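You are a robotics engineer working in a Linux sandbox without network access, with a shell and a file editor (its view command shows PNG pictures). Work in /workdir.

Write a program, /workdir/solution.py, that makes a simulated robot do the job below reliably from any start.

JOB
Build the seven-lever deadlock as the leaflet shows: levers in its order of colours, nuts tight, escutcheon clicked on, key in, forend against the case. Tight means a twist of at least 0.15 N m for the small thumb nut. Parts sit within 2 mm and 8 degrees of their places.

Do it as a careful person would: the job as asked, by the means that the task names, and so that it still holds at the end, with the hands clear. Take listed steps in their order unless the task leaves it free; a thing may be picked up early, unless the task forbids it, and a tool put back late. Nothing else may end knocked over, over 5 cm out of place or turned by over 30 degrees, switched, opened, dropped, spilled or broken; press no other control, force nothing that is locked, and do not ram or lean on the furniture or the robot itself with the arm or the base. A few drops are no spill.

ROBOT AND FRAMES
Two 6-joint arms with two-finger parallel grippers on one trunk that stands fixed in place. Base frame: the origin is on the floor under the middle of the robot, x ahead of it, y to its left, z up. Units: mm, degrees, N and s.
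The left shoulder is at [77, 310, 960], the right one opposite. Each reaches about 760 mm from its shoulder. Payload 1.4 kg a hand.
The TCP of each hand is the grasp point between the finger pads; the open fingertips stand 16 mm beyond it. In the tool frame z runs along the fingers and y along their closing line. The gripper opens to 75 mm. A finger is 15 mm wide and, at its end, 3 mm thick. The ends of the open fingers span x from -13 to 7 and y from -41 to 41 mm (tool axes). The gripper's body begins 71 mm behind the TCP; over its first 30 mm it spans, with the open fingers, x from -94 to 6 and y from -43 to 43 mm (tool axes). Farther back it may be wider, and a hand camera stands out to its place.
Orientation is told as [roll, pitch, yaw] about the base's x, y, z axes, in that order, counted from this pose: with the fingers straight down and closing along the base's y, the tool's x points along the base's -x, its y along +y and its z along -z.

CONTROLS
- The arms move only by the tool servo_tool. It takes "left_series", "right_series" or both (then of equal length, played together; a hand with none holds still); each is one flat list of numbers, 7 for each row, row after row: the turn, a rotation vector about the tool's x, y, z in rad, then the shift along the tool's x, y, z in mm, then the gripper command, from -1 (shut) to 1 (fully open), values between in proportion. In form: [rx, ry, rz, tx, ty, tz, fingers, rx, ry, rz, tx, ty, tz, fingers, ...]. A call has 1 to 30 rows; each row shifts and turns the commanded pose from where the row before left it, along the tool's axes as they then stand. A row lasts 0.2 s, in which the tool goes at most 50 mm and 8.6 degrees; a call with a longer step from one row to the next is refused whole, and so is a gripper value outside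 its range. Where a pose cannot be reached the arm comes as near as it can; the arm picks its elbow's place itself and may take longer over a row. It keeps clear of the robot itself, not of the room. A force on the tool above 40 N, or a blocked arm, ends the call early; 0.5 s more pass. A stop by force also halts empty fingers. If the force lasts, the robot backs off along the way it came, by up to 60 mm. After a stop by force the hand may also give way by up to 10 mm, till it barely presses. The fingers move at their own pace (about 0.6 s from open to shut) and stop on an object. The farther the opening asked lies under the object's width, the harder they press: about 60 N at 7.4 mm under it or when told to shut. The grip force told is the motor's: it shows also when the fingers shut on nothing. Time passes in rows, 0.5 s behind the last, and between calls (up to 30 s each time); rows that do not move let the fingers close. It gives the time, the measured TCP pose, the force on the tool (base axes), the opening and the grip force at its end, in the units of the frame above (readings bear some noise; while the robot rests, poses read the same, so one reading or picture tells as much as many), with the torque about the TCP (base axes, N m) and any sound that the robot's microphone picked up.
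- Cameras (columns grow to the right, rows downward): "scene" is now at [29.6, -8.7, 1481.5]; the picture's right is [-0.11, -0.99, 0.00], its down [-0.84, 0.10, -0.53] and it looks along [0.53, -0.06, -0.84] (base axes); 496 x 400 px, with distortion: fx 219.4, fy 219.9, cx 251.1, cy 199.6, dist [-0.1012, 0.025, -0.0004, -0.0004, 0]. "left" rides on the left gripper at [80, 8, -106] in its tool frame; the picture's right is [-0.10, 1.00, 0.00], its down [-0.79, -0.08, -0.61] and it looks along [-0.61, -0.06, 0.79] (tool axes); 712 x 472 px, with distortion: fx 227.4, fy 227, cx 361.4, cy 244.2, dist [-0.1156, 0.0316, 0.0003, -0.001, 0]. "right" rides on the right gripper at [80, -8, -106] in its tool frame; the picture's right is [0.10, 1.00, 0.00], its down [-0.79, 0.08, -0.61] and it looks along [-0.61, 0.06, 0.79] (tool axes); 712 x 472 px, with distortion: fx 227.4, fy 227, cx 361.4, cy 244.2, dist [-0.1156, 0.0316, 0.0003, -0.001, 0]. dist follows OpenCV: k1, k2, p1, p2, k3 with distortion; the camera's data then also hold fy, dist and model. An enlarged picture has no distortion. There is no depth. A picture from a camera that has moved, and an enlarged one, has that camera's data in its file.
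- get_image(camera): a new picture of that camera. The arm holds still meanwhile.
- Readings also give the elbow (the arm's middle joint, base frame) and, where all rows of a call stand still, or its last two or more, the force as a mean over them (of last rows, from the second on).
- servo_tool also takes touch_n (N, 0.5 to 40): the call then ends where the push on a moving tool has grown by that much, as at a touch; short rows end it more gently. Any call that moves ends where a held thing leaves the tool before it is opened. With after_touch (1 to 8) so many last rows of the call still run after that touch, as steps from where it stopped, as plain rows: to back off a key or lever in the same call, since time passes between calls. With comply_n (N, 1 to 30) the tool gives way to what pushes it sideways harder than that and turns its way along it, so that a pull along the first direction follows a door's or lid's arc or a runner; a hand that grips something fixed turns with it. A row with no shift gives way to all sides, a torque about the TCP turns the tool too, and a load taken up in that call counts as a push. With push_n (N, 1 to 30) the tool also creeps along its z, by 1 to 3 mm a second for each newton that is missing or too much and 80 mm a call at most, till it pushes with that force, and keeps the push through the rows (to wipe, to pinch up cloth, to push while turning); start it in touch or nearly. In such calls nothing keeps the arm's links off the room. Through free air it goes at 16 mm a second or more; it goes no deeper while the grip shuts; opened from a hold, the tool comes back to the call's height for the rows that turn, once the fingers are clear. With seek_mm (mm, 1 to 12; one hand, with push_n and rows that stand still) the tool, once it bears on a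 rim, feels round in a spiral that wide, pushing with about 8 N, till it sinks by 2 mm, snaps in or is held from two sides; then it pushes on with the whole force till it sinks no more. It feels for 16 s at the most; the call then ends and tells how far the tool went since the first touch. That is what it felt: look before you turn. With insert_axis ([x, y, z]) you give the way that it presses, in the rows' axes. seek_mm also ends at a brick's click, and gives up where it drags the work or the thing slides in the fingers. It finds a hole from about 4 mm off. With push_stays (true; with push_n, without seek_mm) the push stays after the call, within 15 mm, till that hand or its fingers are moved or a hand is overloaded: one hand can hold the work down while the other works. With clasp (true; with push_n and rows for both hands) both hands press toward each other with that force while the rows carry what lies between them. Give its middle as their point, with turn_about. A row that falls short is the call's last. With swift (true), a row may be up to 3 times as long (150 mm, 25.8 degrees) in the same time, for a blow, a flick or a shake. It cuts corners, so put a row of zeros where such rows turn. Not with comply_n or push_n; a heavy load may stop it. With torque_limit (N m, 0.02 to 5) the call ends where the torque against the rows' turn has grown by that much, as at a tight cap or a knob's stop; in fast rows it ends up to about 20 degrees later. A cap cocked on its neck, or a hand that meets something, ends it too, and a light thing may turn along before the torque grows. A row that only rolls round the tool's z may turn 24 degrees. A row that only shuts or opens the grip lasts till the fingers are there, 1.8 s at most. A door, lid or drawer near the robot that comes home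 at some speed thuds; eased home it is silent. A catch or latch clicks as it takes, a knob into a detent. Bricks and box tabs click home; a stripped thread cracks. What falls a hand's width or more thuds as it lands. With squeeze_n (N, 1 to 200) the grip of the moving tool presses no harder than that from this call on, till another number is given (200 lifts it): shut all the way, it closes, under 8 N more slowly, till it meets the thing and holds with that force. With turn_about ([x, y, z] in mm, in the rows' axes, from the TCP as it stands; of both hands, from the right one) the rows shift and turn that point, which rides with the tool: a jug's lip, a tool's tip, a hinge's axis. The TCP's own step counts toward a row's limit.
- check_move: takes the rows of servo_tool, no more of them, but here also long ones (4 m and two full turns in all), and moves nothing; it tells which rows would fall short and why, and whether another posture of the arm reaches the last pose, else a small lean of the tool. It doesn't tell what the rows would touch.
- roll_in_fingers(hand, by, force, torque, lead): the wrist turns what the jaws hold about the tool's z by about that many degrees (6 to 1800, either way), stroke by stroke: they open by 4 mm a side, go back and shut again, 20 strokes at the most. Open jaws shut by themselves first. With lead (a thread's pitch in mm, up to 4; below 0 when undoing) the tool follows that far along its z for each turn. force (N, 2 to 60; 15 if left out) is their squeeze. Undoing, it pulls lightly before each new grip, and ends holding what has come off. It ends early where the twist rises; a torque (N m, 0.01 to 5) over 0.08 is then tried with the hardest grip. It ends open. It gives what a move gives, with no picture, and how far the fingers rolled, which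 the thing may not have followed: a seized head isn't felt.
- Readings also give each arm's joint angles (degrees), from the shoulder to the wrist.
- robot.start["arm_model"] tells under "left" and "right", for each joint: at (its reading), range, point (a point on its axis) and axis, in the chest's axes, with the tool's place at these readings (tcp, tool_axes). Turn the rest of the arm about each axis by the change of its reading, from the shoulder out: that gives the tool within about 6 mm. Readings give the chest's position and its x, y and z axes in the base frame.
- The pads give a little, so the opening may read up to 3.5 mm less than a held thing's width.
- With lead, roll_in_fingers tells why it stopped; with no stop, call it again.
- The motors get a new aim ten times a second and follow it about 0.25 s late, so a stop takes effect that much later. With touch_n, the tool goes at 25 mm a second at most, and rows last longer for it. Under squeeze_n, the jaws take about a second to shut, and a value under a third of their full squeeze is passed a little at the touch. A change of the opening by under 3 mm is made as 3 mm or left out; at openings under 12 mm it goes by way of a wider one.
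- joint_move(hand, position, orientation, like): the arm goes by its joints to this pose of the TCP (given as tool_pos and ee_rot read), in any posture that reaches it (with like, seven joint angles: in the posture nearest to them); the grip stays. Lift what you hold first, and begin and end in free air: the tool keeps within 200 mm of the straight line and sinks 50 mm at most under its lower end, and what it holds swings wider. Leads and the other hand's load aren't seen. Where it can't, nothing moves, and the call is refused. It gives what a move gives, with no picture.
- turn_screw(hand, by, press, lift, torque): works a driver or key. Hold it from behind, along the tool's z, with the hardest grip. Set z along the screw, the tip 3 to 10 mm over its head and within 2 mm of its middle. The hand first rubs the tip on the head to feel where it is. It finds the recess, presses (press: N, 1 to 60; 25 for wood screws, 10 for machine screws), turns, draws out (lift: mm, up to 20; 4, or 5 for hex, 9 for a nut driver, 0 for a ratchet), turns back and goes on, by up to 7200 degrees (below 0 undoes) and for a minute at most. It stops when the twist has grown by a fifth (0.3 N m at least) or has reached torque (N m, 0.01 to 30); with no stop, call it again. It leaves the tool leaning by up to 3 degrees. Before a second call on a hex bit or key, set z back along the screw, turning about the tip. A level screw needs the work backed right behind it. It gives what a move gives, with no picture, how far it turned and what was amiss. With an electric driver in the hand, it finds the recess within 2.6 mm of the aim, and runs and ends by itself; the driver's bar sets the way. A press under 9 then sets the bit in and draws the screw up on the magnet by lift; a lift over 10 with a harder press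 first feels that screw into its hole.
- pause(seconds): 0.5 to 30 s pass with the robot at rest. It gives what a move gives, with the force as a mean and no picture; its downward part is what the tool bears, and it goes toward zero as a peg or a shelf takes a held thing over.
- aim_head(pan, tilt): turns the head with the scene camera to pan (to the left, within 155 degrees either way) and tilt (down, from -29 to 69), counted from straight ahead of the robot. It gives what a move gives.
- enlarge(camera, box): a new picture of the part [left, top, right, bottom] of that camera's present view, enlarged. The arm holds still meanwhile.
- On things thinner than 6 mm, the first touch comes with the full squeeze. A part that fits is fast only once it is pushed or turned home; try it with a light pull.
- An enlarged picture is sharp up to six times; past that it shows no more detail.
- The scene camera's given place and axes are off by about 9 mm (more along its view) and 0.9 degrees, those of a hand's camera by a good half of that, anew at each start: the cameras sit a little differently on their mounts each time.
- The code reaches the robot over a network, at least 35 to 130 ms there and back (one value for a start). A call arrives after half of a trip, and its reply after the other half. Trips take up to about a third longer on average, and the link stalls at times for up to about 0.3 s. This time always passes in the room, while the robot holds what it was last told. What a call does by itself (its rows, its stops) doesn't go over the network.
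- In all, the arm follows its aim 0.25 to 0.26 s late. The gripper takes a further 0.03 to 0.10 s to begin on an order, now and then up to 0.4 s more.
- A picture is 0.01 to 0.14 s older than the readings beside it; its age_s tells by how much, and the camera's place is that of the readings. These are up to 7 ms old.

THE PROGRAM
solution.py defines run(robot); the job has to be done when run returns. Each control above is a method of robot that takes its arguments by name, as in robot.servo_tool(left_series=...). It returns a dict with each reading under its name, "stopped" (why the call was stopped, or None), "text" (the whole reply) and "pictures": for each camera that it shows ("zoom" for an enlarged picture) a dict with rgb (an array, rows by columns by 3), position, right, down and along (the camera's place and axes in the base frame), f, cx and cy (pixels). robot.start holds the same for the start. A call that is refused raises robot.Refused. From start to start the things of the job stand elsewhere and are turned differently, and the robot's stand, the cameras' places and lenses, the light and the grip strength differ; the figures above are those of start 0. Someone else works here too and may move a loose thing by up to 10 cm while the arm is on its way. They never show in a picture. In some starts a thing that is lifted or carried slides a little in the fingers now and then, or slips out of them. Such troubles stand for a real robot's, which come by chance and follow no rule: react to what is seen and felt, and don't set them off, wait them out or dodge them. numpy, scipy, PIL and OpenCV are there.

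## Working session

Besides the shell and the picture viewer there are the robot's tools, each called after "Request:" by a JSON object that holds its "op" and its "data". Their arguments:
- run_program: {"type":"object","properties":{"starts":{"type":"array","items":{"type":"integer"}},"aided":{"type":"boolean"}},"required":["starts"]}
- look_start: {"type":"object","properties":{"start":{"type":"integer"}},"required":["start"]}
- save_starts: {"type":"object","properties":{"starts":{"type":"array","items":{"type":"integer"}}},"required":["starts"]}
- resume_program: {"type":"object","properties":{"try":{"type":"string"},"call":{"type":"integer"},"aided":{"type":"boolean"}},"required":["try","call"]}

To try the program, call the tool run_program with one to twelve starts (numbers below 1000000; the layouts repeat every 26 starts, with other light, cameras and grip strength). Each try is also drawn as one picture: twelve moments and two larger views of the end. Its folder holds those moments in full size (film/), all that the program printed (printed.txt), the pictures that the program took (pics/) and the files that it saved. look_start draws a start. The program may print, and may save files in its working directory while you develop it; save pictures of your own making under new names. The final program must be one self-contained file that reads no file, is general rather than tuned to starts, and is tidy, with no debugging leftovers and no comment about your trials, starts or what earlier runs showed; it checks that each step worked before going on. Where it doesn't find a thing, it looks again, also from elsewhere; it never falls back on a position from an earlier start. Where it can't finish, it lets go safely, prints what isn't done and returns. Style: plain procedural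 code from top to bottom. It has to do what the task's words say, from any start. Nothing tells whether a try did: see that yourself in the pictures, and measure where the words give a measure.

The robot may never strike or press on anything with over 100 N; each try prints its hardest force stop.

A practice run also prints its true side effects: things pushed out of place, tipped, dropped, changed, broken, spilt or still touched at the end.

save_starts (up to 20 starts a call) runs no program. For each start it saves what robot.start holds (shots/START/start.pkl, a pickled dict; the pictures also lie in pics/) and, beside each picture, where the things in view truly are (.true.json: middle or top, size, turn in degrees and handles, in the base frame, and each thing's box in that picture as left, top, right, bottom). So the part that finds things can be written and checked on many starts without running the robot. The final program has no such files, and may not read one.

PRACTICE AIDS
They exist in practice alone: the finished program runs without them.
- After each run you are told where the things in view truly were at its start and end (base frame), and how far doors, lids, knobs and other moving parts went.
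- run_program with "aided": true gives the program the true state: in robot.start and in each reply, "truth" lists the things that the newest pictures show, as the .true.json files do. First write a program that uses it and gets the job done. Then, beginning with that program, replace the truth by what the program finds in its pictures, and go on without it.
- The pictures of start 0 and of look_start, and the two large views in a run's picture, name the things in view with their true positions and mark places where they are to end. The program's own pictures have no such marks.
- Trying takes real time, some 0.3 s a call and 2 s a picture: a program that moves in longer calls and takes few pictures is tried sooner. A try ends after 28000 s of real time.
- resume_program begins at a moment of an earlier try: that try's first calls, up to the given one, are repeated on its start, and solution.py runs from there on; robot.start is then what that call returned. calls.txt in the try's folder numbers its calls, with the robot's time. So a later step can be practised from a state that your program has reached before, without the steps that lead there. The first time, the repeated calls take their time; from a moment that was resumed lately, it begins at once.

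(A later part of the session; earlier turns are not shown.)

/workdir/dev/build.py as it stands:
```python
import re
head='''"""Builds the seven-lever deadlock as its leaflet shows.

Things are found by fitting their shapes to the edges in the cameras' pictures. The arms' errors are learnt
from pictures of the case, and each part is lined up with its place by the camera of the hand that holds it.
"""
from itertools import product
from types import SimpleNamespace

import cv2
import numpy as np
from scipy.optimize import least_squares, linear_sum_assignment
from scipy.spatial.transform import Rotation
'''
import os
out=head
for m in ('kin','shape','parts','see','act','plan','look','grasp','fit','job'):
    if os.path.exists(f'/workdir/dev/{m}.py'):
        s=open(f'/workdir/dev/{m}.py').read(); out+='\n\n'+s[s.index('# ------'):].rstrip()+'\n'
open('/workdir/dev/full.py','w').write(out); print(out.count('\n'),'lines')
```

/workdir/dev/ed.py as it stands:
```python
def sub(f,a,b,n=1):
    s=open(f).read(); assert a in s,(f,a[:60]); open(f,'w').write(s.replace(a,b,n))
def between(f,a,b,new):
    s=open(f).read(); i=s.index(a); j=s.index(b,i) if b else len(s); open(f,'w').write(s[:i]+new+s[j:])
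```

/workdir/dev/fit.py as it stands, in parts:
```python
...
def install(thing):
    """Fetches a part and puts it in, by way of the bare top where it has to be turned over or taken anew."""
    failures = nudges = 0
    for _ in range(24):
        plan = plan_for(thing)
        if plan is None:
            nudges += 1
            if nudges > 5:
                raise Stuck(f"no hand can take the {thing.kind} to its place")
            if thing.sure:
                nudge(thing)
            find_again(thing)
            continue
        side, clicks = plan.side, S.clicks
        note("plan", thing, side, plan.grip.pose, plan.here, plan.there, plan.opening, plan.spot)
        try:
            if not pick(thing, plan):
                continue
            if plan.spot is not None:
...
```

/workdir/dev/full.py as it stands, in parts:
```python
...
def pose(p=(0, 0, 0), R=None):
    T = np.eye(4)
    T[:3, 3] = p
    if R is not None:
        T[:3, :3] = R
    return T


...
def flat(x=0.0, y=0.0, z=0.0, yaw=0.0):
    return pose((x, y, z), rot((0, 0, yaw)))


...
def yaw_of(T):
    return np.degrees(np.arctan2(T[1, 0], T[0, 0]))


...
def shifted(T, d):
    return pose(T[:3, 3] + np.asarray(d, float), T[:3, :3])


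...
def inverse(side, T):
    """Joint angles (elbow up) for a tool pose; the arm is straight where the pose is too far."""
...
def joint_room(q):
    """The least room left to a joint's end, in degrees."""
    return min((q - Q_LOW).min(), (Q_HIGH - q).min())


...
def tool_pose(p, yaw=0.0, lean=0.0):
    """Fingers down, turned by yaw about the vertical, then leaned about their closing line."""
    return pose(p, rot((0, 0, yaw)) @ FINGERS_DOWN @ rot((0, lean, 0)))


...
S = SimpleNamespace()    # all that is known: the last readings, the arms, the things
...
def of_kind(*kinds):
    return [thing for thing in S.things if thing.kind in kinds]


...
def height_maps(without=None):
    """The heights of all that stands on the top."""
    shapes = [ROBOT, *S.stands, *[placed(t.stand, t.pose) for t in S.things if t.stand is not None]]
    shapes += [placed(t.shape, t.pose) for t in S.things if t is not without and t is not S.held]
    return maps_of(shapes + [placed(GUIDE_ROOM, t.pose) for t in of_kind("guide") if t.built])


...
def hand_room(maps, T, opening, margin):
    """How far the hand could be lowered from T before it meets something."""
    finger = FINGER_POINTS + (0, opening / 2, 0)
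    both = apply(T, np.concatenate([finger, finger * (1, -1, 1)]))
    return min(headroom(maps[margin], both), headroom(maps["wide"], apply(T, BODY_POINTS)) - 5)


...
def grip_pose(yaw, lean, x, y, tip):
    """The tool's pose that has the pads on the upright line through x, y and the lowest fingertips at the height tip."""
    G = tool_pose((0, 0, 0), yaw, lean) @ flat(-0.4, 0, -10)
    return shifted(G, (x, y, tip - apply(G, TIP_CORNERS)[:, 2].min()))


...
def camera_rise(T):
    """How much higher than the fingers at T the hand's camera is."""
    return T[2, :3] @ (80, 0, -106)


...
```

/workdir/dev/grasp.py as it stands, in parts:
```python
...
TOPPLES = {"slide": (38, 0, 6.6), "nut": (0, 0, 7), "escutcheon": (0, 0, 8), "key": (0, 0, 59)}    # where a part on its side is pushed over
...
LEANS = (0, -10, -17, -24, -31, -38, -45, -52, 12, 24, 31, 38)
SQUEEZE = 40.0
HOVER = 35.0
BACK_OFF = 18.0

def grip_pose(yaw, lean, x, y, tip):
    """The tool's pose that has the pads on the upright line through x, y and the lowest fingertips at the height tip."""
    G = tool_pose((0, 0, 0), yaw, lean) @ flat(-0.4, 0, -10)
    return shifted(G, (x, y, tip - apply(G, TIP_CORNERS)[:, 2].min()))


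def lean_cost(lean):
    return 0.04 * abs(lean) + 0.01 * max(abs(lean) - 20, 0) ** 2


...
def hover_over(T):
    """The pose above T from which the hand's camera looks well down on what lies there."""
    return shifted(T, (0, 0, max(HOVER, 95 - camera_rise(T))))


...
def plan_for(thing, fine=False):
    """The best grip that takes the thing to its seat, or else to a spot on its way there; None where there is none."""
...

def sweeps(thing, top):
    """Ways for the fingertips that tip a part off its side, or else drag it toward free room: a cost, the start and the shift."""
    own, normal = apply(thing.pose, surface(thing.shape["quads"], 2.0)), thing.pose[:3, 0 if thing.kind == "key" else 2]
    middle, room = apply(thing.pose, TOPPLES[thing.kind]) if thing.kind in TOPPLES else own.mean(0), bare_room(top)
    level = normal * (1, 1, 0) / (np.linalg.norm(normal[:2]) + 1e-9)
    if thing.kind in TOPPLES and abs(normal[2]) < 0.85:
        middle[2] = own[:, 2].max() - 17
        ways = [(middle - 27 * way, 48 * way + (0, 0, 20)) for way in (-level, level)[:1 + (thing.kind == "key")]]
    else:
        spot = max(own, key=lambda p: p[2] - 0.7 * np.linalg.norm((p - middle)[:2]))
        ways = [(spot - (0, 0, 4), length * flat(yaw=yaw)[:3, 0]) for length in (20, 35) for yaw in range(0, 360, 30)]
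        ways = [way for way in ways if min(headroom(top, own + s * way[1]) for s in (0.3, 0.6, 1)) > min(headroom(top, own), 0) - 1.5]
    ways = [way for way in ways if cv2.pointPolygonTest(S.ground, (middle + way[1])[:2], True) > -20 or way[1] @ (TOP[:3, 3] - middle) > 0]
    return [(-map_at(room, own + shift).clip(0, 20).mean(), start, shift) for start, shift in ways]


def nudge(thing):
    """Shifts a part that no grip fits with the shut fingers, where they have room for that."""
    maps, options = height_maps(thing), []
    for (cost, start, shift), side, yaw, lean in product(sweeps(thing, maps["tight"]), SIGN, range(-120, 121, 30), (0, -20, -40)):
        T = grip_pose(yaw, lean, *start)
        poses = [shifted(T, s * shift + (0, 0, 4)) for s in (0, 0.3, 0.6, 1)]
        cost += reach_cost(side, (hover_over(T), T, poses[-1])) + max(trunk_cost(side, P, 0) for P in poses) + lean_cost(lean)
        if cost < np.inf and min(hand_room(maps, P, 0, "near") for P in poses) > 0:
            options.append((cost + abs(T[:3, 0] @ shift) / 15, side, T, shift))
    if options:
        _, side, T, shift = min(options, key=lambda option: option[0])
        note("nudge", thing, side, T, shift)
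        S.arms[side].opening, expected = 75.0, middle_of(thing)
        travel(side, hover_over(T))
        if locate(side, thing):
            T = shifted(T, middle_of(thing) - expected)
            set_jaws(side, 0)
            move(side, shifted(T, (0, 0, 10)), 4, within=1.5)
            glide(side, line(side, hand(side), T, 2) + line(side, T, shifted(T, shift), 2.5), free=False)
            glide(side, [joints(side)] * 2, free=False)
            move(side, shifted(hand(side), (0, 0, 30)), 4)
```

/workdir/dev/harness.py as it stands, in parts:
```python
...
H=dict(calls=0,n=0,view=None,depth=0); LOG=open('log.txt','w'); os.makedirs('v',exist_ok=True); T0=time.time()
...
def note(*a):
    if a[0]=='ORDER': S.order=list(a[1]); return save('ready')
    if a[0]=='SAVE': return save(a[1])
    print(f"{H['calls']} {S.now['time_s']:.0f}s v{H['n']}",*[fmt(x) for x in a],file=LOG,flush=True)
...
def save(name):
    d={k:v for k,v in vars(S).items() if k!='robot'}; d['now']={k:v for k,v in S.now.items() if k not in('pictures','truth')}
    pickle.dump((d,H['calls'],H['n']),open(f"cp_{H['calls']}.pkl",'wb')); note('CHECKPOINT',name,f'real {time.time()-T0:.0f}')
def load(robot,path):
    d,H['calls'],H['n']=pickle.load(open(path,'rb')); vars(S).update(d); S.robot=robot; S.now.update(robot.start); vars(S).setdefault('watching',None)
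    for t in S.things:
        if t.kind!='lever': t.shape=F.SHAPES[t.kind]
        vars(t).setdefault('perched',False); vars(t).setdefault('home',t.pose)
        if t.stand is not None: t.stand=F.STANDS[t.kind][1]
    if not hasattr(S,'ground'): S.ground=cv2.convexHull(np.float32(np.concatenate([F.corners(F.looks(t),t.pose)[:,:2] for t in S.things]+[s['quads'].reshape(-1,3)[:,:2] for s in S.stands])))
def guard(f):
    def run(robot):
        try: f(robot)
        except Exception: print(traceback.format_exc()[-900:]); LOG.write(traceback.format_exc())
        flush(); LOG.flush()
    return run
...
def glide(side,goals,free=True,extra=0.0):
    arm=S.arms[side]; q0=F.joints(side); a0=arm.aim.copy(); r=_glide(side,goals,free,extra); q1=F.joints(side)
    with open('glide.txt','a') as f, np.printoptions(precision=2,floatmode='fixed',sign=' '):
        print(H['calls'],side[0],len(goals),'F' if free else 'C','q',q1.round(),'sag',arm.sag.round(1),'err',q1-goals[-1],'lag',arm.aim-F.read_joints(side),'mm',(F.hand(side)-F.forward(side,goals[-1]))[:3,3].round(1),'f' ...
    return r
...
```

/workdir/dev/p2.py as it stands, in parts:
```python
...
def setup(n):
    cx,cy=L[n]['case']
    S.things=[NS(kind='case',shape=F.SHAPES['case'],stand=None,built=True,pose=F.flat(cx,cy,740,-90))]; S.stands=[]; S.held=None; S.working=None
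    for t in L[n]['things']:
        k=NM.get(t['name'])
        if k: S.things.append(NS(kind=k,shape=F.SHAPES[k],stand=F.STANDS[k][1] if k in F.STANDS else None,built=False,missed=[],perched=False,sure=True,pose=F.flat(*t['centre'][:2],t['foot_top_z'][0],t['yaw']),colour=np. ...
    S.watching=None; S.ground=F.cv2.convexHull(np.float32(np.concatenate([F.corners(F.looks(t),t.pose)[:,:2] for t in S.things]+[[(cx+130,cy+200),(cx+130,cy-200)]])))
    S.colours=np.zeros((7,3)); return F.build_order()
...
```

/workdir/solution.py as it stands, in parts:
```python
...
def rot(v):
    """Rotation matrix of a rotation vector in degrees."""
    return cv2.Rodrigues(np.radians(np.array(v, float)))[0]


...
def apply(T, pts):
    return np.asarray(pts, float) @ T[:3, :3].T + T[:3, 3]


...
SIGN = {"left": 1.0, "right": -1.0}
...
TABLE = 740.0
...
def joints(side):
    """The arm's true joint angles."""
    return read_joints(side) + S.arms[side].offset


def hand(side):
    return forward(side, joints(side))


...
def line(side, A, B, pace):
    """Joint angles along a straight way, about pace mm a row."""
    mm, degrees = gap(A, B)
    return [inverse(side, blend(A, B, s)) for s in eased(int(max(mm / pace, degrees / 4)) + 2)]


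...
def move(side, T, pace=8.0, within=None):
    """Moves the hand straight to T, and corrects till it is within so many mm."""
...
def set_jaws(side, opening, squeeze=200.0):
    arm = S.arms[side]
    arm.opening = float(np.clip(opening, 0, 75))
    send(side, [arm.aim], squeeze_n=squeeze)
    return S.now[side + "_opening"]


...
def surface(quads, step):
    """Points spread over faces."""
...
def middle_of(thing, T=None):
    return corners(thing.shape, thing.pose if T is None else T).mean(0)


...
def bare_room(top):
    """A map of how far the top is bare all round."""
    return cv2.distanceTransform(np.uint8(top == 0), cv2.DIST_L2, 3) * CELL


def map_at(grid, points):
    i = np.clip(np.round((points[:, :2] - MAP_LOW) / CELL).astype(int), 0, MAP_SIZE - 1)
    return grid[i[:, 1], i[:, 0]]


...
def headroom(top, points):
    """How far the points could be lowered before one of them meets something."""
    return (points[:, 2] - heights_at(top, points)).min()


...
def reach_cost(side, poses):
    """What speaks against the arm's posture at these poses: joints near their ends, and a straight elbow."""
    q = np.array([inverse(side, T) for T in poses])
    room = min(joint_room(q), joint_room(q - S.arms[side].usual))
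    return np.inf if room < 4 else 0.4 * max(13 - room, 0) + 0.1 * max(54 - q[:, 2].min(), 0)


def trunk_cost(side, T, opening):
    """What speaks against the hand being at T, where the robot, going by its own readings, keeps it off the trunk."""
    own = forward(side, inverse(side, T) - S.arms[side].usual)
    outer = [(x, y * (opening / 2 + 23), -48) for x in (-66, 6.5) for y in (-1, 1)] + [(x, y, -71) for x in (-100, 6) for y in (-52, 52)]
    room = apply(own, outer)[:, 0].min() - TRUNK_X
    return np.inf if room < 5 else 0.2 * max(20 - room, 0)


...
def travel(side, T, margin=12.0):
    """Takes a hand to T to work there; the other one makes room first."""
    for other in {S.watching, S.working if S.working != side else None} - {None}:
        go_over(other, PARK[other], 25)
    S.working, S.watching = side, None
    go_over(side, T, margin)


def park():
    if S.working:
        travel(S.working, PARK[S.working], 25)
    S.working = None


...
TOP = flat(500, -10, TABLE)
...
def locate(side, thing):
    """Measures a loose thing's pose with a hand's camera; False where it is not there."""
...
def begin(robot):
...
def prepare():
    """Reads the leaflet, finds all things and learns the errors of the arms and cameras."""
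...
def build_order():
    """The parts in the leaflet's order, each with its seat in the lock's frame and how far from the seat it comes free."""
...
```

Request:
{"op": "run_program", "data": {"starts": [0,3]}}

```text
start 0: the program ran to its end; ended at 2235 s after 911 calls; force stops 0; side effects: none; picture: runs/043_start0/film.png
truly, at the start (base frame, mm): deadlock slide middle [428.0, -296.0, 751.0], turned 108.0 degrees; key guide middle [450.0, -3.0, 751.0], turned -79.0 degrees; deadlock lever middle [428.0, 257.0, 759.0], turned -160.0 degrees; deadlock lever middle [596.0, 258.0, 759.0], turned 164.0 degrees; deadlock lever middle [391.0, 367.0, 759.0], turned -161.0 degrees; deadlock lever middle [571.0, 145.0, 759.0], turned 169.0 degrees; deadlock lever middle [446.0, 202.0, 759.0], turned -165.0 degrees; deadlock lever middle [409.0, 312.0, 759.0], turned -161.0 degrees; deadlock lever middle [583.0, 202.0, 759.0], turned 169.0 degrees; deadlock cover middle [416.0, -130.0, 760.0], turned -98.0 degrees; deadlock key middle [674.0, -136.0, 781.0], turned -68.0 degrees; deadlock forend middle [721.0, -309.0, 763.0], turned -73.0 degrees; small thumb nut middle [556.0, -249.0, 745.0], turned 98.0 degrees; small thumb nut middle [597.0, -337.0, 745.0], turned 122.0 degrees; keyhole escutcheon middle [504.0, -191.0, 746.0], turned 160.0 degrees; long lever rest middle [418.0, 284.0, 749.0], turned -72.0 degrees
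truly, at the end (base frame, mm): deadlock slide middle [545.0, -19.0, 776.0], turned -90.0 degrees; key guide middle [520.0, -1.0, 776.0], turned -90.0 degrees; deadlock lever middle [545.0, 4.0, 770.0], turned -88.0 degrees; deadlock lever middle [545.0, 4.0, 783.0], turned -90.0 degrees; deadlock lever middle [546.0, 4.0, 775.0], turned -89.0 degrees; deadlock lever middle [546.0, 4.0, 778.0], turned -89.0 degrees; deadlock lever middle [545.0, 4.0, 780.0], turned -90.0 degrees; deadlock lever middle [544.0, 4.0, 773.0], turned -90.0 degrees; deadlock lever middle [545.0, 4.0, 786.0], turned -90.0 degrees; deadlock cover middle [534.0, -5.0, 790.0], turned -90.0 degrees; deadlock key middle [523.0, -1.0, 800.0], turned -90.0 degrees; deadlock forend middle [535.0, -57.0, 774.0], turned -90.0 degrees; small thumb nut middle [518.0, 34.0, 798.0], turned 118.0 degrees; small thumb nut middle [519.0, -41.0, 798.0], turned 128.0 degrees; keyhole escutcheon middle [519.0, -1.0, 794.0], turned -90.0 degrees; latch plate middle [435.0, -661.0, 760.0], turned 3.0 degrees
The deadlock is built.

start 3: the program ran to its end; ended at 1962 s after 759 calls; force stops 0; side effects: none; picture: runs/043_start3/film.png
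truly, at the start (base frame, mm): deadlock slide middle [252.0, -254.0, 751.0], turned -143.0 degrees; key guide middle [512.0, -21.0, 751.0], turned 20.0 degrees; deadlock lever middle [219.0, 117.0, 759.0], turned 163.0 degrees; deadlock lever middle [459.0, 173.0, 759.0], turned -164.0 degrees; deadlock lever middle [257.0, 226.0, 759.0], turned 162.0 degrees; deadlock lever middle [496.0, 63.0, 759.0], turned -159.0 degrees; deadlock lever middle [200.0, 62.0, 759.0], turned 158.0 degrees; deadlock lever middle [238.0, 171.0, 759.0], turned 162.0 degrees; deadlock lever middle [478.0, 118.0, 759.0], turned -159.0 degrees; deadlock cover middle [270.0, -60.0, 760.0], turned -102.0 degrees; deadlock key middle [517.0, -208.0, 781.0], turned -73.0 degrees; deadlock forend middle [511.0, -364.0, 763.0], turned -69.0 degrees; small thumb nut middle [393.0, -309.0, 745.0], turned 62.0 degrees; small thumb nut middle [256.0, -362.0, 745.0], turned 96.0 degrees; keyhole escutcheon middle [380.0, -225.0, 746.0], turned 31.0 degrees; cover rest middle [270.0, -60.0, 749.0], turned -102.0 degrees
truly, at the end (base frame, mm): deadlock slide middle [395.0, -19.0, 776.0], turned -90.0 degrees; key guide middle [370.0, -1.0, 776.0], turned -90.0 degrees; deadlock lever middle [394.0, 4.0, 770.0], turned -91.0 degrees; deadlock lever middle [395.0, 4.0, 783.0], turned -90.0 degrees; deadlock lever middle [396.0, 4.0, 775.0], turned -89.0 degrees; deadlock lever middle [396.0, 4.0, 778.0], turned -89.0 degrees; deadlock lever middle [395.0, 4.0, 780.0], turned -90.0 degrees; deadlock lever middle [396.0, 4.0, 773.0], turned -89.0 degrees; deadlock lever middle [395.0, 4.0, 786.0], turned -90.0 degrees; deadlock cover middle [385.0, -5.0, 790.0], turned -90.0 degrees; deadlock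 key middle [372.0, -1.0, 800.0], turned -90.0 degrees; deadlock forend middle [385.0, -57.0, 774.0], turned -90.0 degrees; small thumb nut middle [368.0, 34.0, 798.0], turned 4.0 degrees; small thumb nut middle [369.0, -41.0, 798.0], turned -19.0 degrees; keyhole escutcheon middle [370.0, -1.0, 794.0], turned -91.0 degrees; latch plate middle [285.0, -661.0, 760.0], turned 3.0 degrees
The deadlock is built.
```

```bash
cp /workdir/solution.py /workdir/dev/safe_043.py; ls /workdir/runs/043_start0; ls /workdir/runs/043_start0/pics | wc -l; du -sh /workdir/runs; df -h /workdir | tail -1; sed -n 1,5p /workdir/runs/043_start0/calls.txt
```

```text
calls.txt
film
film.png
pics
printed.txt
solution.py
490
4.0G	/workdir/runs
/dev/vda        252G  5.6G   76G   7% /
1 0.8 s joint_move
2 1.6 s joint_move
3 2.6 s servo_tool
4 3.8 s servo_tool
5 5.0 s aim_head
```

View /workdir/runs/043_start0/film.png

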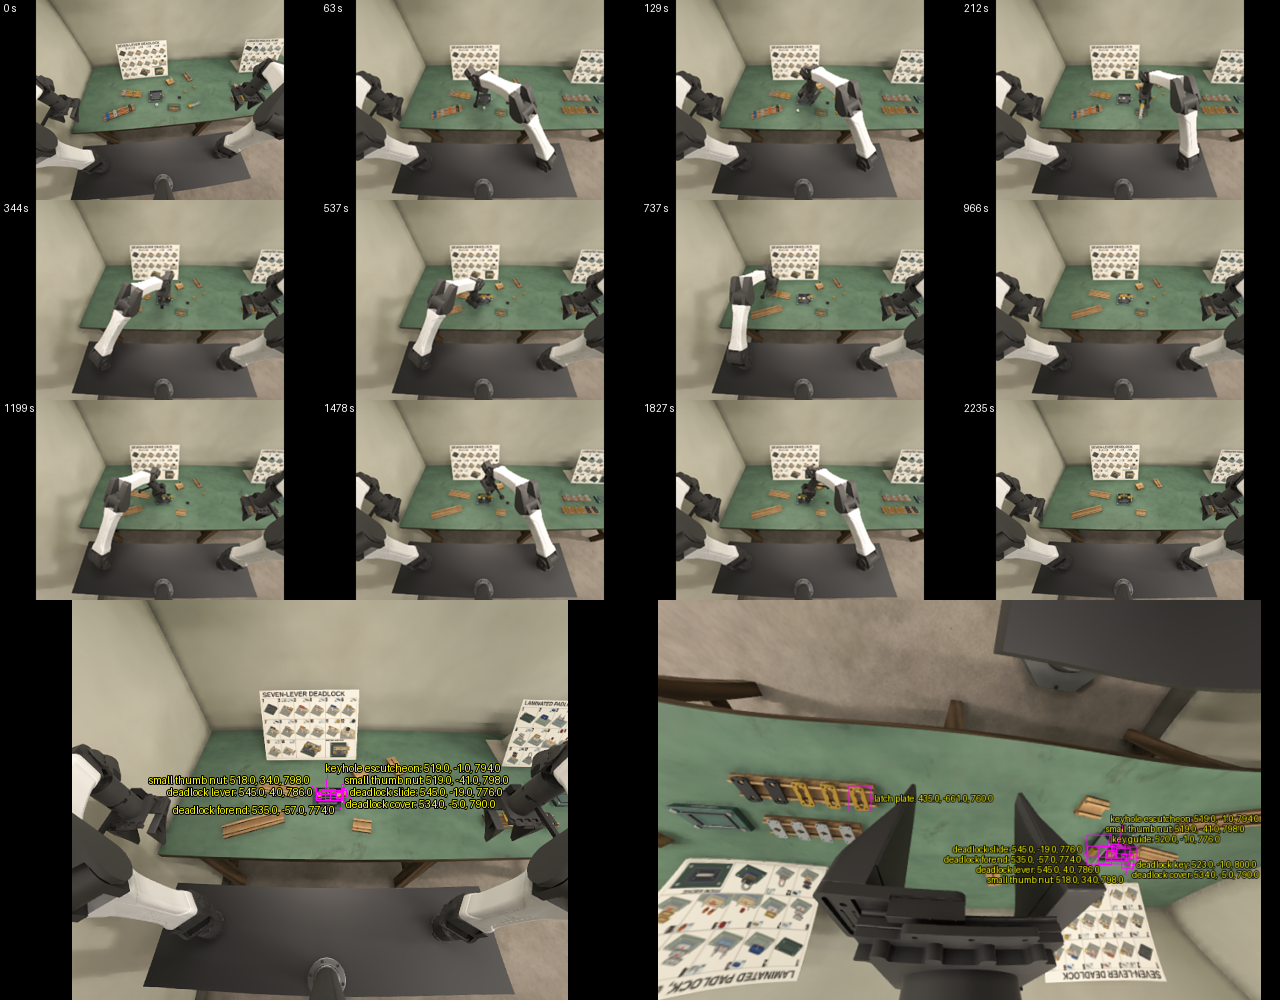

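```bash
cd /workdir/dev; cat p2.py; cat > /tmp/t16.py <<'EOF'
import sys; sys.path.insert(0,'/workdir/dev')
from p2 import *
import pickle
L=pickle.load(open('/workdir/dev/layouts.pkl','rb'))
print(L[16] if not isinstance(L,dict) or 16 in L else None)
setup(16)
g=F.of_kind('guide')[0]; print(g.pose)
for lean in range(-40,-90,-5):
    out=[]
    for yaw in range(-30,31,10):
        T=F.shifted(F.grip_pose(yaw,lean,0,0,12),g.pose[:3,3]); q=F.inverse('right',T)
        out.append(f"{F.joint_room(q):.0f}/{q[2]:.0f}")
    T=F.shifted(F.grip_pose(0,lean,0,0,12),g.pose[:3,3])
    print(lean,out,F.inverse('right',T).round(),'cam',round(F.camera_rise(T)),'room',round(F.hand_room(F.height_maps(g),T,30,'near')))
EOF
mkdir -p /tmp/w; cd /tmp/w; python3 /tmp/t16.py
```

```text
import pickle,sys,time,numpy as np,full as F
from full import S,SimpleNamespace as NS
np.set_printoptions(precision=1,suppress=True,linewidth=200)
S.arms={s:NS(usual=np.zeros(6)) for s in F.SIGN}
L=pickle.load(open('layouts.pkl','rb'))
NM={'deadlock slide':'slide','key guide':'guide','keyhole escutcheon':'escutcheon','deadlock lever':'lever','small thumb nut':'nut','deadlock cover':'cover','deadlock key':'key','deadlock forend':'forend'}
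def setup(n):
    cx,cy=L[n]['case']
    S.things=[NS(kind='case',shape=F.SHAPES['case'],stand=None,built=True,pose=F.flat(cx,cy,740,-90))]; S.stands=[]; S.held=None; S.working=None
    for t in L[n]['things']:
        k=NM.get(t['name'])
        if k: S.things.append(NS(kind=k,shape=F.SHAPES[k],stand=F.STANDS[k][1] if k in F.STANDS else None,built=False,missed=[],perched=False,sure=True,pose=F.flat(*t['centre'][:2],t['foot_top_z'][0],t['yaw']),colour=np.zeros(3)))
    S.watching=None; S.ground=F.cv2.convexHull(np.float32(np.concatenate([F.corners(F.looks(t),t.pose)[:,:2] for t in S.things]+[[(cx+130,cy+200),(cx+130,cy-200)]])))
    S.colours=np.zeros((7,3)); return F.build_order()
def done(t):
    if t.stand is not None: S.stands.append(F.placed(t.stand,t.pose))
    t.pose=t.seat; t.stand=None; t.built=True
if __name__=='__main__':
  for n in range(20):
    O=setup(n)
    for t in O[:-1]: done(t)
    t=O[-1]; maps=(F.height_maps(),F.height_maps(t)); out=[]
    for side in F.SIGN:
      for yaw in (90,-90):
        a=b=c=''
        for lean in range(-80,81,10):
            G=F.pose(R=F.rot((0,0,yaw))@F.FINGERS_DOWN@F.rot((0,lean,0)))@F.flat(-.4,0,-10); G=F.shifted(G,(0,-40,18-F.apply(G,F.TIP_CORNERS)[:,2].min()))
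            g=NS(pose=G,width=4); p=F.pick_cost(side,g,t.pose,maps)[0]<np.inf; s=F.seat_cost(side,g,t,maps[1])[0]<np.inf
            rp=F.reach_cost(side,[t.pose@G])<np.inf; rs=F.reach_cost(side,[t.seat@G])<np.inf
            a+='P' if p else '-' if rp else '.'; b+='S' if s else '-' if rs else '.'
        if yaw==90: out.append(a+' '+b)
    print(f'{n:2}',*out,t.pose[:2,3],L[n]['case'][0].round(),sep='  ')Traceback (most recent call last):
  File "/tmp/t16.py", line 2, in <module>
    from p2 import *
  File "/workdir/dev/p2.py", line 5, in <module>
    L=pickle.load(open('layouts.pkl','rb'))
                  ~~~~^^^^^^^^^^^^^^^^^^^^
FileNotFoundError: [Errno 2] No such file or directory: 'layouts.pkl'
```

```bash
cd /workdir/dev; sed -i '/^print(L/d' /tmp/t16.py; cat >> /tmp/t16.py <<'EOF'
for t in S.things: print(t.kind,t.pose[:3,3],round(F.yaw_of(t.pose)))
for n in range(20):
    setup(n); print(n,L[n]['case'],[(t.kind,t.pose[:2,3].round()) for t in S.things if min(np.hypot(t.pose[0,3]-77,t.pose[1,3]-s*310) for s in (-1,1))>600])
EOF
python3 /tmp/t16.py
```

```text
[[  -0.8   -0.6    0.   778. ]
 [   0.6   -0.8    0.  -267. ]
 [   0.     0.     1.   740. ]
 [   0.     0.     0.     1. ]]
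-40 ['-11/14', '-11/14', '-11/14', '-11/14', '-11/14', '-11/14', '-11/14'] [ 3. 88. 14. 38. 92.  2.] cam 30 room 12
-45 ['-11/14', '-11/14', '-11/14', '-11/14', '-11/14', '-11/14', '-11/14'] [ 3. 89. 14. 32. 92.  2.] cam 18 room 12
-50 ['-11/14', '-11/14', '-11/14', '-11/14', '-11/14', '-11/14', '-11/14'] [ 3. 91. 14. 26. 92.  2.] cam 7 room 7
-55 ['-11/14', '-11/14', '-11/14', '-11/14', '-11/14', '-11/14', '-11/14'] [ 3. 92. 14. 19. 93.  2.] cam -5 room -6
-60 ['-11/14', '-11/14', '7/32', '12/37', '10/35', '-0/25', '-11/14'] [ 3. 83. 37.  0. 93.  2.] cam -16 room -20
-65 ['-11/14', '9/34', '19/44', '23/48', '22/47', '15/40', '-3/22'] [  3.  80.  48. -12.  93.   1.] cam -28 room -34
-70 ['-4/21', '18/43', '26/51', '29/54', '28/53', '23/48', '11/36'] [  3.  79.  54. -23.  93.   1.] cam -39 room -48
-75 ['8/33', '23/48', '30/55', '33/58', '32/57', '28/53', '18/43'] [  3.  80.  58. -33.  93.   1.] cam -50 room -61
-80 ['12/37', '26/51', '33/58', '35/60', '35/60', '30/55', '20/45'] [  3.  81.  60. -42.  93.   1.] cam -60 room -74
-85 ['12/37', '26/51', '33/58', '34/61', '34/60', '30/55', '20/45'] [  3.  84.  61. -49.  93.   0.] cam -70 room -86
case [480.1 -12.4 740. ] -90
slide [ 360. -338.  740.] -154
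guide [ 778. -267.  740.] 141
lever [353. 122. 758.] 175
lever [595. 286. 758.] 144
lever [366. 237. 758.] 174
lever [532. 189. 758.] 149
lever [346.  64. 758.] 170
lever [360. 179. 758.] 174
lever [563. 238. 758.] 149
cover [ 438. -215.  758.] -94
key [ 631. -170.  746.] -68
forend [ 537. -357.  746.] -81
nut [ 322. -192.  740.] -92
nut [ 539. -448.  740.] 116
escutcheon [ 517. -242.  740.] -74
0 (np.float64(525.429365854713), np.float64(-21.547615205111263)) [('key', array([ 674., -136.])), ('forend', array([ 721., -309.]))]
1 (np.float64(393.42999972425224), np.float64(55.41955081735392)) []
2 (np.float64(389.2226706865541), np.float64(53.362890829571114)) []
3 (np.float64(399.1458555668945), np.float64(-16.569104263541945)) []
4 (np.float64(435.30008486800483), np.float64(12.36831537803743)) []
5 (np.float64(438.55113052415896), np.float64(100.00720114117631)) [('forend', array([ 668., -199.]))]
6 (np.float64(529.9032857247711), np.float64(-45.088732780243845)) []
7 (np.float64(381.450815218276), np.float64(-15.572573793444413)) []
8 (np.float64(474.16529640762155), np.float64(37.285171729153916)) []
9 (np.float64(482.6807161968312), np.float64(-7.489300574595687)) []
10 (np.float64(535.8164475456247), np.float64(12.865716865337603)) []
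11 (np.float64(386.02755237425197), np.float64(-60.36403299730675)) []
12 (np.float64(489.44342529071014), np.float64(34.48483856999214)) [('forend', array([ 684., -161.]))]
13 (np.float64(493.66417516859656), np.float64(39.05309192707793)) [('forend', array([ 698., -250.]))]
14 (np.float64(489.6596616639494), np.float64(-54.75485859906604)) []
15 (np.float64(481.7377884499279), np.float64(44.708234373633786)) [('forend', array([ 704., -266.]))]
16 (np.float64(480.11573048769105), np.float64(-12.385647866938346)) [('guide', array([ 778., -267.]))]
17 (np.float64(473.829604216398), np.float64(-66.46884667017682)) []
18 (np.float64(540.9393551152199), np.float64(-80.57642465187854)) [('forend', array([ 668., -434.])), ('escutcheon', array([ 690., -354.]))]
19 (np.float64(507.92089096648334), np.float64(-4.4049730152234305)) [('slide', array([651., -93.])), ('forend', array([ 723., -335.]))]
```

```bash
cd /workdir/dev; cat > /tmp/t16.py <<'EOF'
import sys; sys.path.insert(0,'/workdir/dev')
from p2 import *
setup(16)
g=F.of_kind('guide')[0]; maps=F.height_maps(g)
def far(lean,roll,z,yaws=(0,)):
    best=(0,0)
    for yaw in yaws:
      for x in range(860,600,-2):
        T=F.tool_pose((x,-267,740+z),yaw,lean)@F.flat(yaw=roll)@F.flat(z=-16); q=F.inverse('right',T)
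        if F.joint_room(q)>7 and F.hand_room(maps,T,0,'near')>0: best=max(best,(x,yaw)); break
    return best
for z in (18,10):
  for roll in (0,45,70,90,105):
    print(z,roll,[(lean,*far(lean,roll,z,range(-40,41,10))) for lean in range(-20,-80,-10)])
for lean in range(-44,-60,-2): print(lean,far(lean,0,18),far(lean,0,22))
EOF
python3 /tmp/t16.py
```

```text
18 0 [(-20, 632, 0), (-30, 676, 10), (-40, 718, 10), (-50, 756, 0), (-60, 0, 0), (-70, 0, 0)]
18 45 [(-20, 652, -20), (-30, 692, -10), (-40, 722, 10), (-50, 756, 10), (-60, 0, 0), (-70, 0, 0)]
18 70 [(-20, 670, -20), (-30, 710, -20), (-40, 746, -20), (-50, 778, -20), (-60, 804, -10), (-70, 0, 0)]
18 90 [(-20, 684, -20), (-30, 724, -20), (-40, 758, -10), (-50, 788, -10), (-60, 810, -10), (-70, 822, -10)]
18 105 [(-20, 686, 0), (-30, 726, 0), (-40, 762, 0), (-50, 790, 0), (-60, 0, 0), (-70, 0, 0)]
10 0 [(-20, 632, 10), (-30, 676, 10), (-40, 718, 10), (-50, 756, 0), (-60, 0, 0), (-70, 0, 0)]
10 45 [(-20, 652, -20), (-30, 692, -10), (-40, 722, 10), (-50, 750, 10), (-60, 0, 0), (-70, 0, 0)]
10 70 [(-20, 672, -30), (-30, 708, -30), (-40, 740, -30), (-50, 778, -20), (-60, 800, -20), (-70, 0, 0)]
10 90 [(-20, 684, -20), (-30, 724, -20), (-40, 758, -10), (-50, 788, -10), (-60, 808, -10), (-70, 0, 0)]
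10 105 [(-20, 686, 0), (-30, 726, 0), (-40, 762, 0), (-50, 790, 0), (-60, 0, 0), (-70, 0, 0)]
-44 (734, 0) (734, 0)
-46 (742, 0) (742, 0)
-48 (748, 0) (748, 0)
-50 (756, 0) (756, 0)
-52 (762, 0) (762, 0)
-54 (0, 0) (770, 0)
-56 (0, 0) (0, 0)
-58 (0, 0) (0, 0)
```

```bash
cd /workdir/dev; cat > e.py <<'EOF'
from ed import *
sub('grasp.py','''def grip_pose(yaw, lean, x, y, tip):''','''def grip_pose(yaw, lean, x, y, tip, roll=0.0):''')
sub('grasp.py','''    G = tool_pose((0, 0, 0), yaw, lean) @ flat(-0.4, 0, -10)''','''    G = tool_pose((0, 0, 0), yaw, lean) @ flat(yaw=roll) @ flat(-0.4, 0, -10)''')
between('grasp.py','def sweeps(','',
'''def sweeps(thing, top):
    """Ways for the fingertips that draw a far part nearer, tip one off its side, or drag it toward free room: a cost, the start and the shift."""
    own, normal = apply(thing.pose, surface(thing.shape["quads"], 2.0)), thing.pose[:3, 0 if thing.kind == "key" else 2]
    middle, room = apply(thing.pose, TOPPLES[thing.kind]) if thing.kind in TOPPLES else own.mean(0), bare_room(top)
    level = normal * (1, 1, 0) / (np.linalg.norm(normal[:2]) + 1e-9)
    out = (middle - (80, np.copysign(300, middle[1]), 0)) * (1, 1, 0) / GRIP_REACH
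    if np.linalg.norm(out) > 1:
        behind = middle + out * (((own - middle) @ out).max() + 4)
        ways = [(np.r_[behind[:2], max(own[:, 2].max() - 8, TABLE + 1)], rot((0, 0, yaw)) @ out * -75) for yaw in (0, -20, 20)]
    elif thing.kind in TOPPLES and abs(normal[2]) < 0.85:
        middle[2] = own[:, 2].max() - 17
        ways = [(middle - 27 * way, 48 * way + (0, 0, 20)) for way in (-level, level)[:1 + (thing.kind == "key")]]
    else:
        spot = max(own, key=lambda p: p[2] - 0.7 * np.linalg.norm((p - middle)[:2]))
        ways = [(spot - (0, 0, 4), length * flat(yaw=yaw)[:3, 0]) for length in (20, 35) for yaw in range(0, 360, 30)]
    ways = [way for way in ways if min(headroom(top, own + s * way[1]) for s in (0.3, 0.6, 1)) > min(headroom(top, own), 0) - 1.5]
    ways = [way for way in ways if cv2.pointPolygonTest(S.ground, (middle + way[1])[:2], True) > -20 or way[1] @ (TOP[:3, 3] - middle) > 0]
    return [(-map_at(room, own + shift).clip(0, 20).mean(), start, shift) for start, shift in ways]


def nudge(thing):
    """Shifts a part that no grip fits with the shut fingers, where they have room for that."""
    maps, options = height_maps(thing), []
    slants = ((0, 0), (-20, 0), (-40, 0), *product((-58, -64), (-90, 90)))
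    for (cost, start, shift), side, yaw, (lean, roll) in product(sweeps(thing, maps["tight"]), SIGN, range(-120, 121, 20), slants):
        T = grip_pose(yaw, lean, *start, roll)
        poses = [shifted(T, s * shift + (0, 0, 4)) for s in (0, 0.3, 0.6, 1)]
        cost += reach_cost(side, (hover_over(T), T, poses[-1])) + max(trunk_cost(side, P, 0) for P in poses) + lean_cost(lean)
        if cost < np.inf and min(hand_room(maps, P, 0, "near") for P in poses) > 0:
            options.append((cost + abs(T[:3, 0] @ shift) / 15, side, T, shift))
    if options:
        _, side, T, shift = min(options, key=lambda option: option[0])
        note("nudge", thing, side, T, shift)
        S.arms[side].opening, expected = 20.0 if abs(T[2, 1]) > 0.5 else 75.0, middle_of(thing)
        travel(side, hover_over(T))
        if locate(side, thing):
            T = shifted(T, middle_of(thing) - expected)
            set_jaws(side, 0)
            move(side, shifted(T, (0, 0, 12)), 4, within=1.5)
            glide(side, line(side, hand(side), T, 2) + line(side, T, shifted(T, shift), 2.5), free=False)
            glide(side, [joints(side)] * 2, free=False)
            move(side, shifted(hand(side), (0, 0, 30)), 4)
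            thing.pose = shifted(thing.pose, shift * (0.7, 0.7, 0))
''')
sub('grasp.py','SQUEEZE = 40.0\n','GRIP_REACH = 650.0    # how far from under a shoulder a part on the top can be gripped\nSQUEEZE = 40.0\n')
sub('fit.py','''            if thing.sure:
                nudge''','''            if thing.stand is None:
                nudge''')
EOF
python3 e.py; python3 build.py; cat > /tmp/t16.py <<'EOF'
import sys; sys.path.insert(0,'/workdir/dev')
from p2 import *
setup(16)
g=F.of_kind('guide')[0]
F.note=lambda *a: print(a[0],a[2:])
class Stop(Exception): pass
def tr(*a): raise Stop
F.travel=tr
print(F.plan_for(g))
try: F.nudge(g)
except Stop: pass
for x in (740,730,720,705):
    g.pose[0,3]=x; p=F.plan_for(g); print(x,p and (p.here,p.there,p.spot is not None))
EOF
python3 /tmp/t16.py; cat stub.py
cat > x3.py <<'EOF'
import sys; sys.path.insert(0,'/workdir/dev')
from harness import *
def job(robot):
    F.begin(robot); F.prepare(); S.order=F.build_order(); save('ready'); H['most']=8
    try: F.install(S.order[0])
    except F.Stuck as e: print(e)
    save('guide'); F.park()
run=guard(job)
EOF
cp x3.py ../solution.py
```

```text
2327 lines
None
nudge ('right', array([[   0.3,   -0.5,    0.8,  787.2],
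       [  -0.9,   -0.2,    0.3, -268.8],
       [  -0. ,   -0.8,   -0.5,  763. ],
       [   0. ,    0. ,    0. ,    1. ]]), array([-74.4, -31.1,  -0. ]))
740 None
730 (np.float64(18.285169787265026), 0.0, False)
720 (np.float64(16.50001266521888), 0.0, False)
705 (np.float64(13.067978263222018), 0.0, False)
import sys; sys.path.insert(0,'/workdir/dev')
from harness import *
run=guard(F.run)
```

Request:
{"op": "run_program", "data": {"starts": [16,42], "aided": true}}

```text
start 16: the program ran to its end; ended at 371 s after 157 calls; force stops 0; side effects: none; picture: runs/044_start16/film.png
truly, at the start (base frame, mm): deadlock slide middle [360.0, -338.0, 751.0], turned -154.0 degrees; key guide middle [778.0, -267.0, 751.0], turned 141.0 degrees; deadlock lever middle [353.0, 122.0, 759.0], turned 175.0 degrees; deadlock lever middle [595.0, 286.0, 759.0], turned 144.0 degrees; deadlock lever middle [366.0, 237.0, 759.0], turned 174.0 degrees; deadlock lever middle [532.0, 189.0, 759.0], turned 149.0 degrees; deadlock lever middle [346.0, 64.0, 759.0], turned 170.0 degrees; deadlock lever middle [360.0, 179.0, 759.0], turned 174.0 degrees; deadlock lever middle [563.0, 238.0, 759.0], turned 149.0 degrees; deadlock cover middle [438.0, -215.0, 760.0], turned -94.0 degrees; deadlock key middle [631.0, -170.0, 781.0], turned -68.0 degrees; deadlock forend middle [537.0, -357.0, 763.0], turned -81.0 degrees; small thumb nut middle [322.0, -192.0, 745.0], turned -92.0 degrees; small thumb nut middle [539.0, -448.0, 745.0], turned 116.0 degrees; keyhole escutcheon middle [517.0, -242.0, 746.0], turned -74.0 degrees; cover rest middle [438.0, -215.0, 749.0], turned -94.0 degrees
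truly, at the end (base frame, mm): deadlock slide middle [360.0, -338.0, 751.0], turned -154.0 degrees; key guide middle [729.0, -268.0, 751.0], turned 146.0 degrees; deadlock lever middle [353.0, 122.0, 759.0], turned 175.0 degrees; deadlock lever middle [595.0, 286.0, 759.0], turned 144.0 degrees; deadlock lever middle [366.0, 237.0, 759.0], turned 174.0 degrees; deadlock lever middle [532.0, 189.0, 759.0], turned 149.0 degrees; deadlock lever middle [346.0, 64.0, 759.0], turned 170.0 degrees; deadlock lever middle [360.0, 179.0, 759.0], turned 174.0 degrees; deadlock lever middle [563.0, 238.0, 759.0], turned 149.0 degrees; deadlock cover middle [438.0, -215.0, 760.0], turned -94.0 degrees; deadlock key middle [631.0, -170.0, 781.0], turned -68.0 degrees; deadlock forend middle [537.0, -357.0, 763.0], turned -81.0 degrees; small thumb nut middle [322.0, -192.0, 745.0], turned -92.0 degrees; small thumb nut middle [539.0, -448.0, 745.0], turned 116.0 degrees; keyhole escutcheon middle [517.0, -242.0, 746.0], turned -74.0 degrees; latch plate middle [385.0, -661.0, 760.0], turned 3.0 degrees
plan limit

start 42: the program ran to its end; ended at 296 s after 136 calls; force stops 0; side effects: none; picture: runs/044_start42/film.png
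truly, at the start (base frame, mm): deadlock slide middle [360.0, -338.0, 751.0], turned -154.0 degrees; key guide middle [778.0, -267.0, 751.0], turned 141.0 degrees; deadlock lever middle [353.0, 122.0, 759.0], turned 175.0 degrees; deadlock lever middle [595.0, 286.0, 759.0], turned 144.0 degrees; deadlock lever middle [366.0, 237.0, 759.0], turned 174.0 degrees; deadlock lever middle [532.0, 189.0, 759.0], turned 149.0 degrees; deadlock lever middle [346.0, 64.0, 759.0], turned 170.0 degrees; deadlock lever middle [360.0, 179.0, 759.0], turned 174.0 degrees; deadlock lever middle [563.0, 238.0, 759.0], turned 149.0 degrees; deadlock cover middle [438.0, -215.0, 760.0], turned -94.0 degrees; deadlock key middle [631.0, -170.0, 781.0], turned -68.0 degrees; deadlock forend middle [537.0, -357.0, 763.0], turned -81.0 degrees; small thumb nut middle [322.0, -192.0, 745.0], turned -92.0 degrees; small thumb nut middle [539.0, -448.0, 745.0], turned 116.0 degrees; keyhole escutcheon middle [517.0, -242.0, 746.0], turned -74.0 degrees; cover rest middle [438.0, -215.0, 749.0], turned -94.0 degrees
truly, at the end (base frame, mm): deadlock slide middle [360.0, -338.0, 751.0], turned -154.0 degrees; key guide middle [720.0, -276.0, 751.0], turned 139.0 degrees; deadlock lever middle [353.0, 122.0, 759.0], turned 175.0 degrees; deadlock lever middle [595.0, 286.0, 759.0], turned 144.0 degrees; deadlock lever middle [366.0, 237.0, 759.0], turned 174.0 degrees; deadlock lever middle [532.0, 189.0, 759.0], turned 149.0 degrees; deadlock lever middle [346.0, 64.0, 759.0], turned 170.0 degrees; deadlock lever middle [360.0, 179.0, 759.0], turned 174.0 degrees; deadlock lever middle [563.0, 238.0, 759.0], turned 149.0 degrees; deadlock cover middle [438.0, -215.0, 760.0], turned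 -94.0 degrees; deadlock key middle [631.0, -170.0, 781.0], turned -68.0 degrees; deadlock forend middle [537.0, -357.0, 763.0], turned -81.0 degrees; small thumb nut middle [322.0, -192.0, 745.0], turned -92.0 degrees; small thumb nut middle [539.0, -448.0, 745.0], turned 116.0 degrees; keyhole escutcheon middle [517.0, -242.0, 746.0], turned -74.0 degrees; latch plate middle [385.0, -661.0, 760.0], turned 3.0 degrees
plan limit
```

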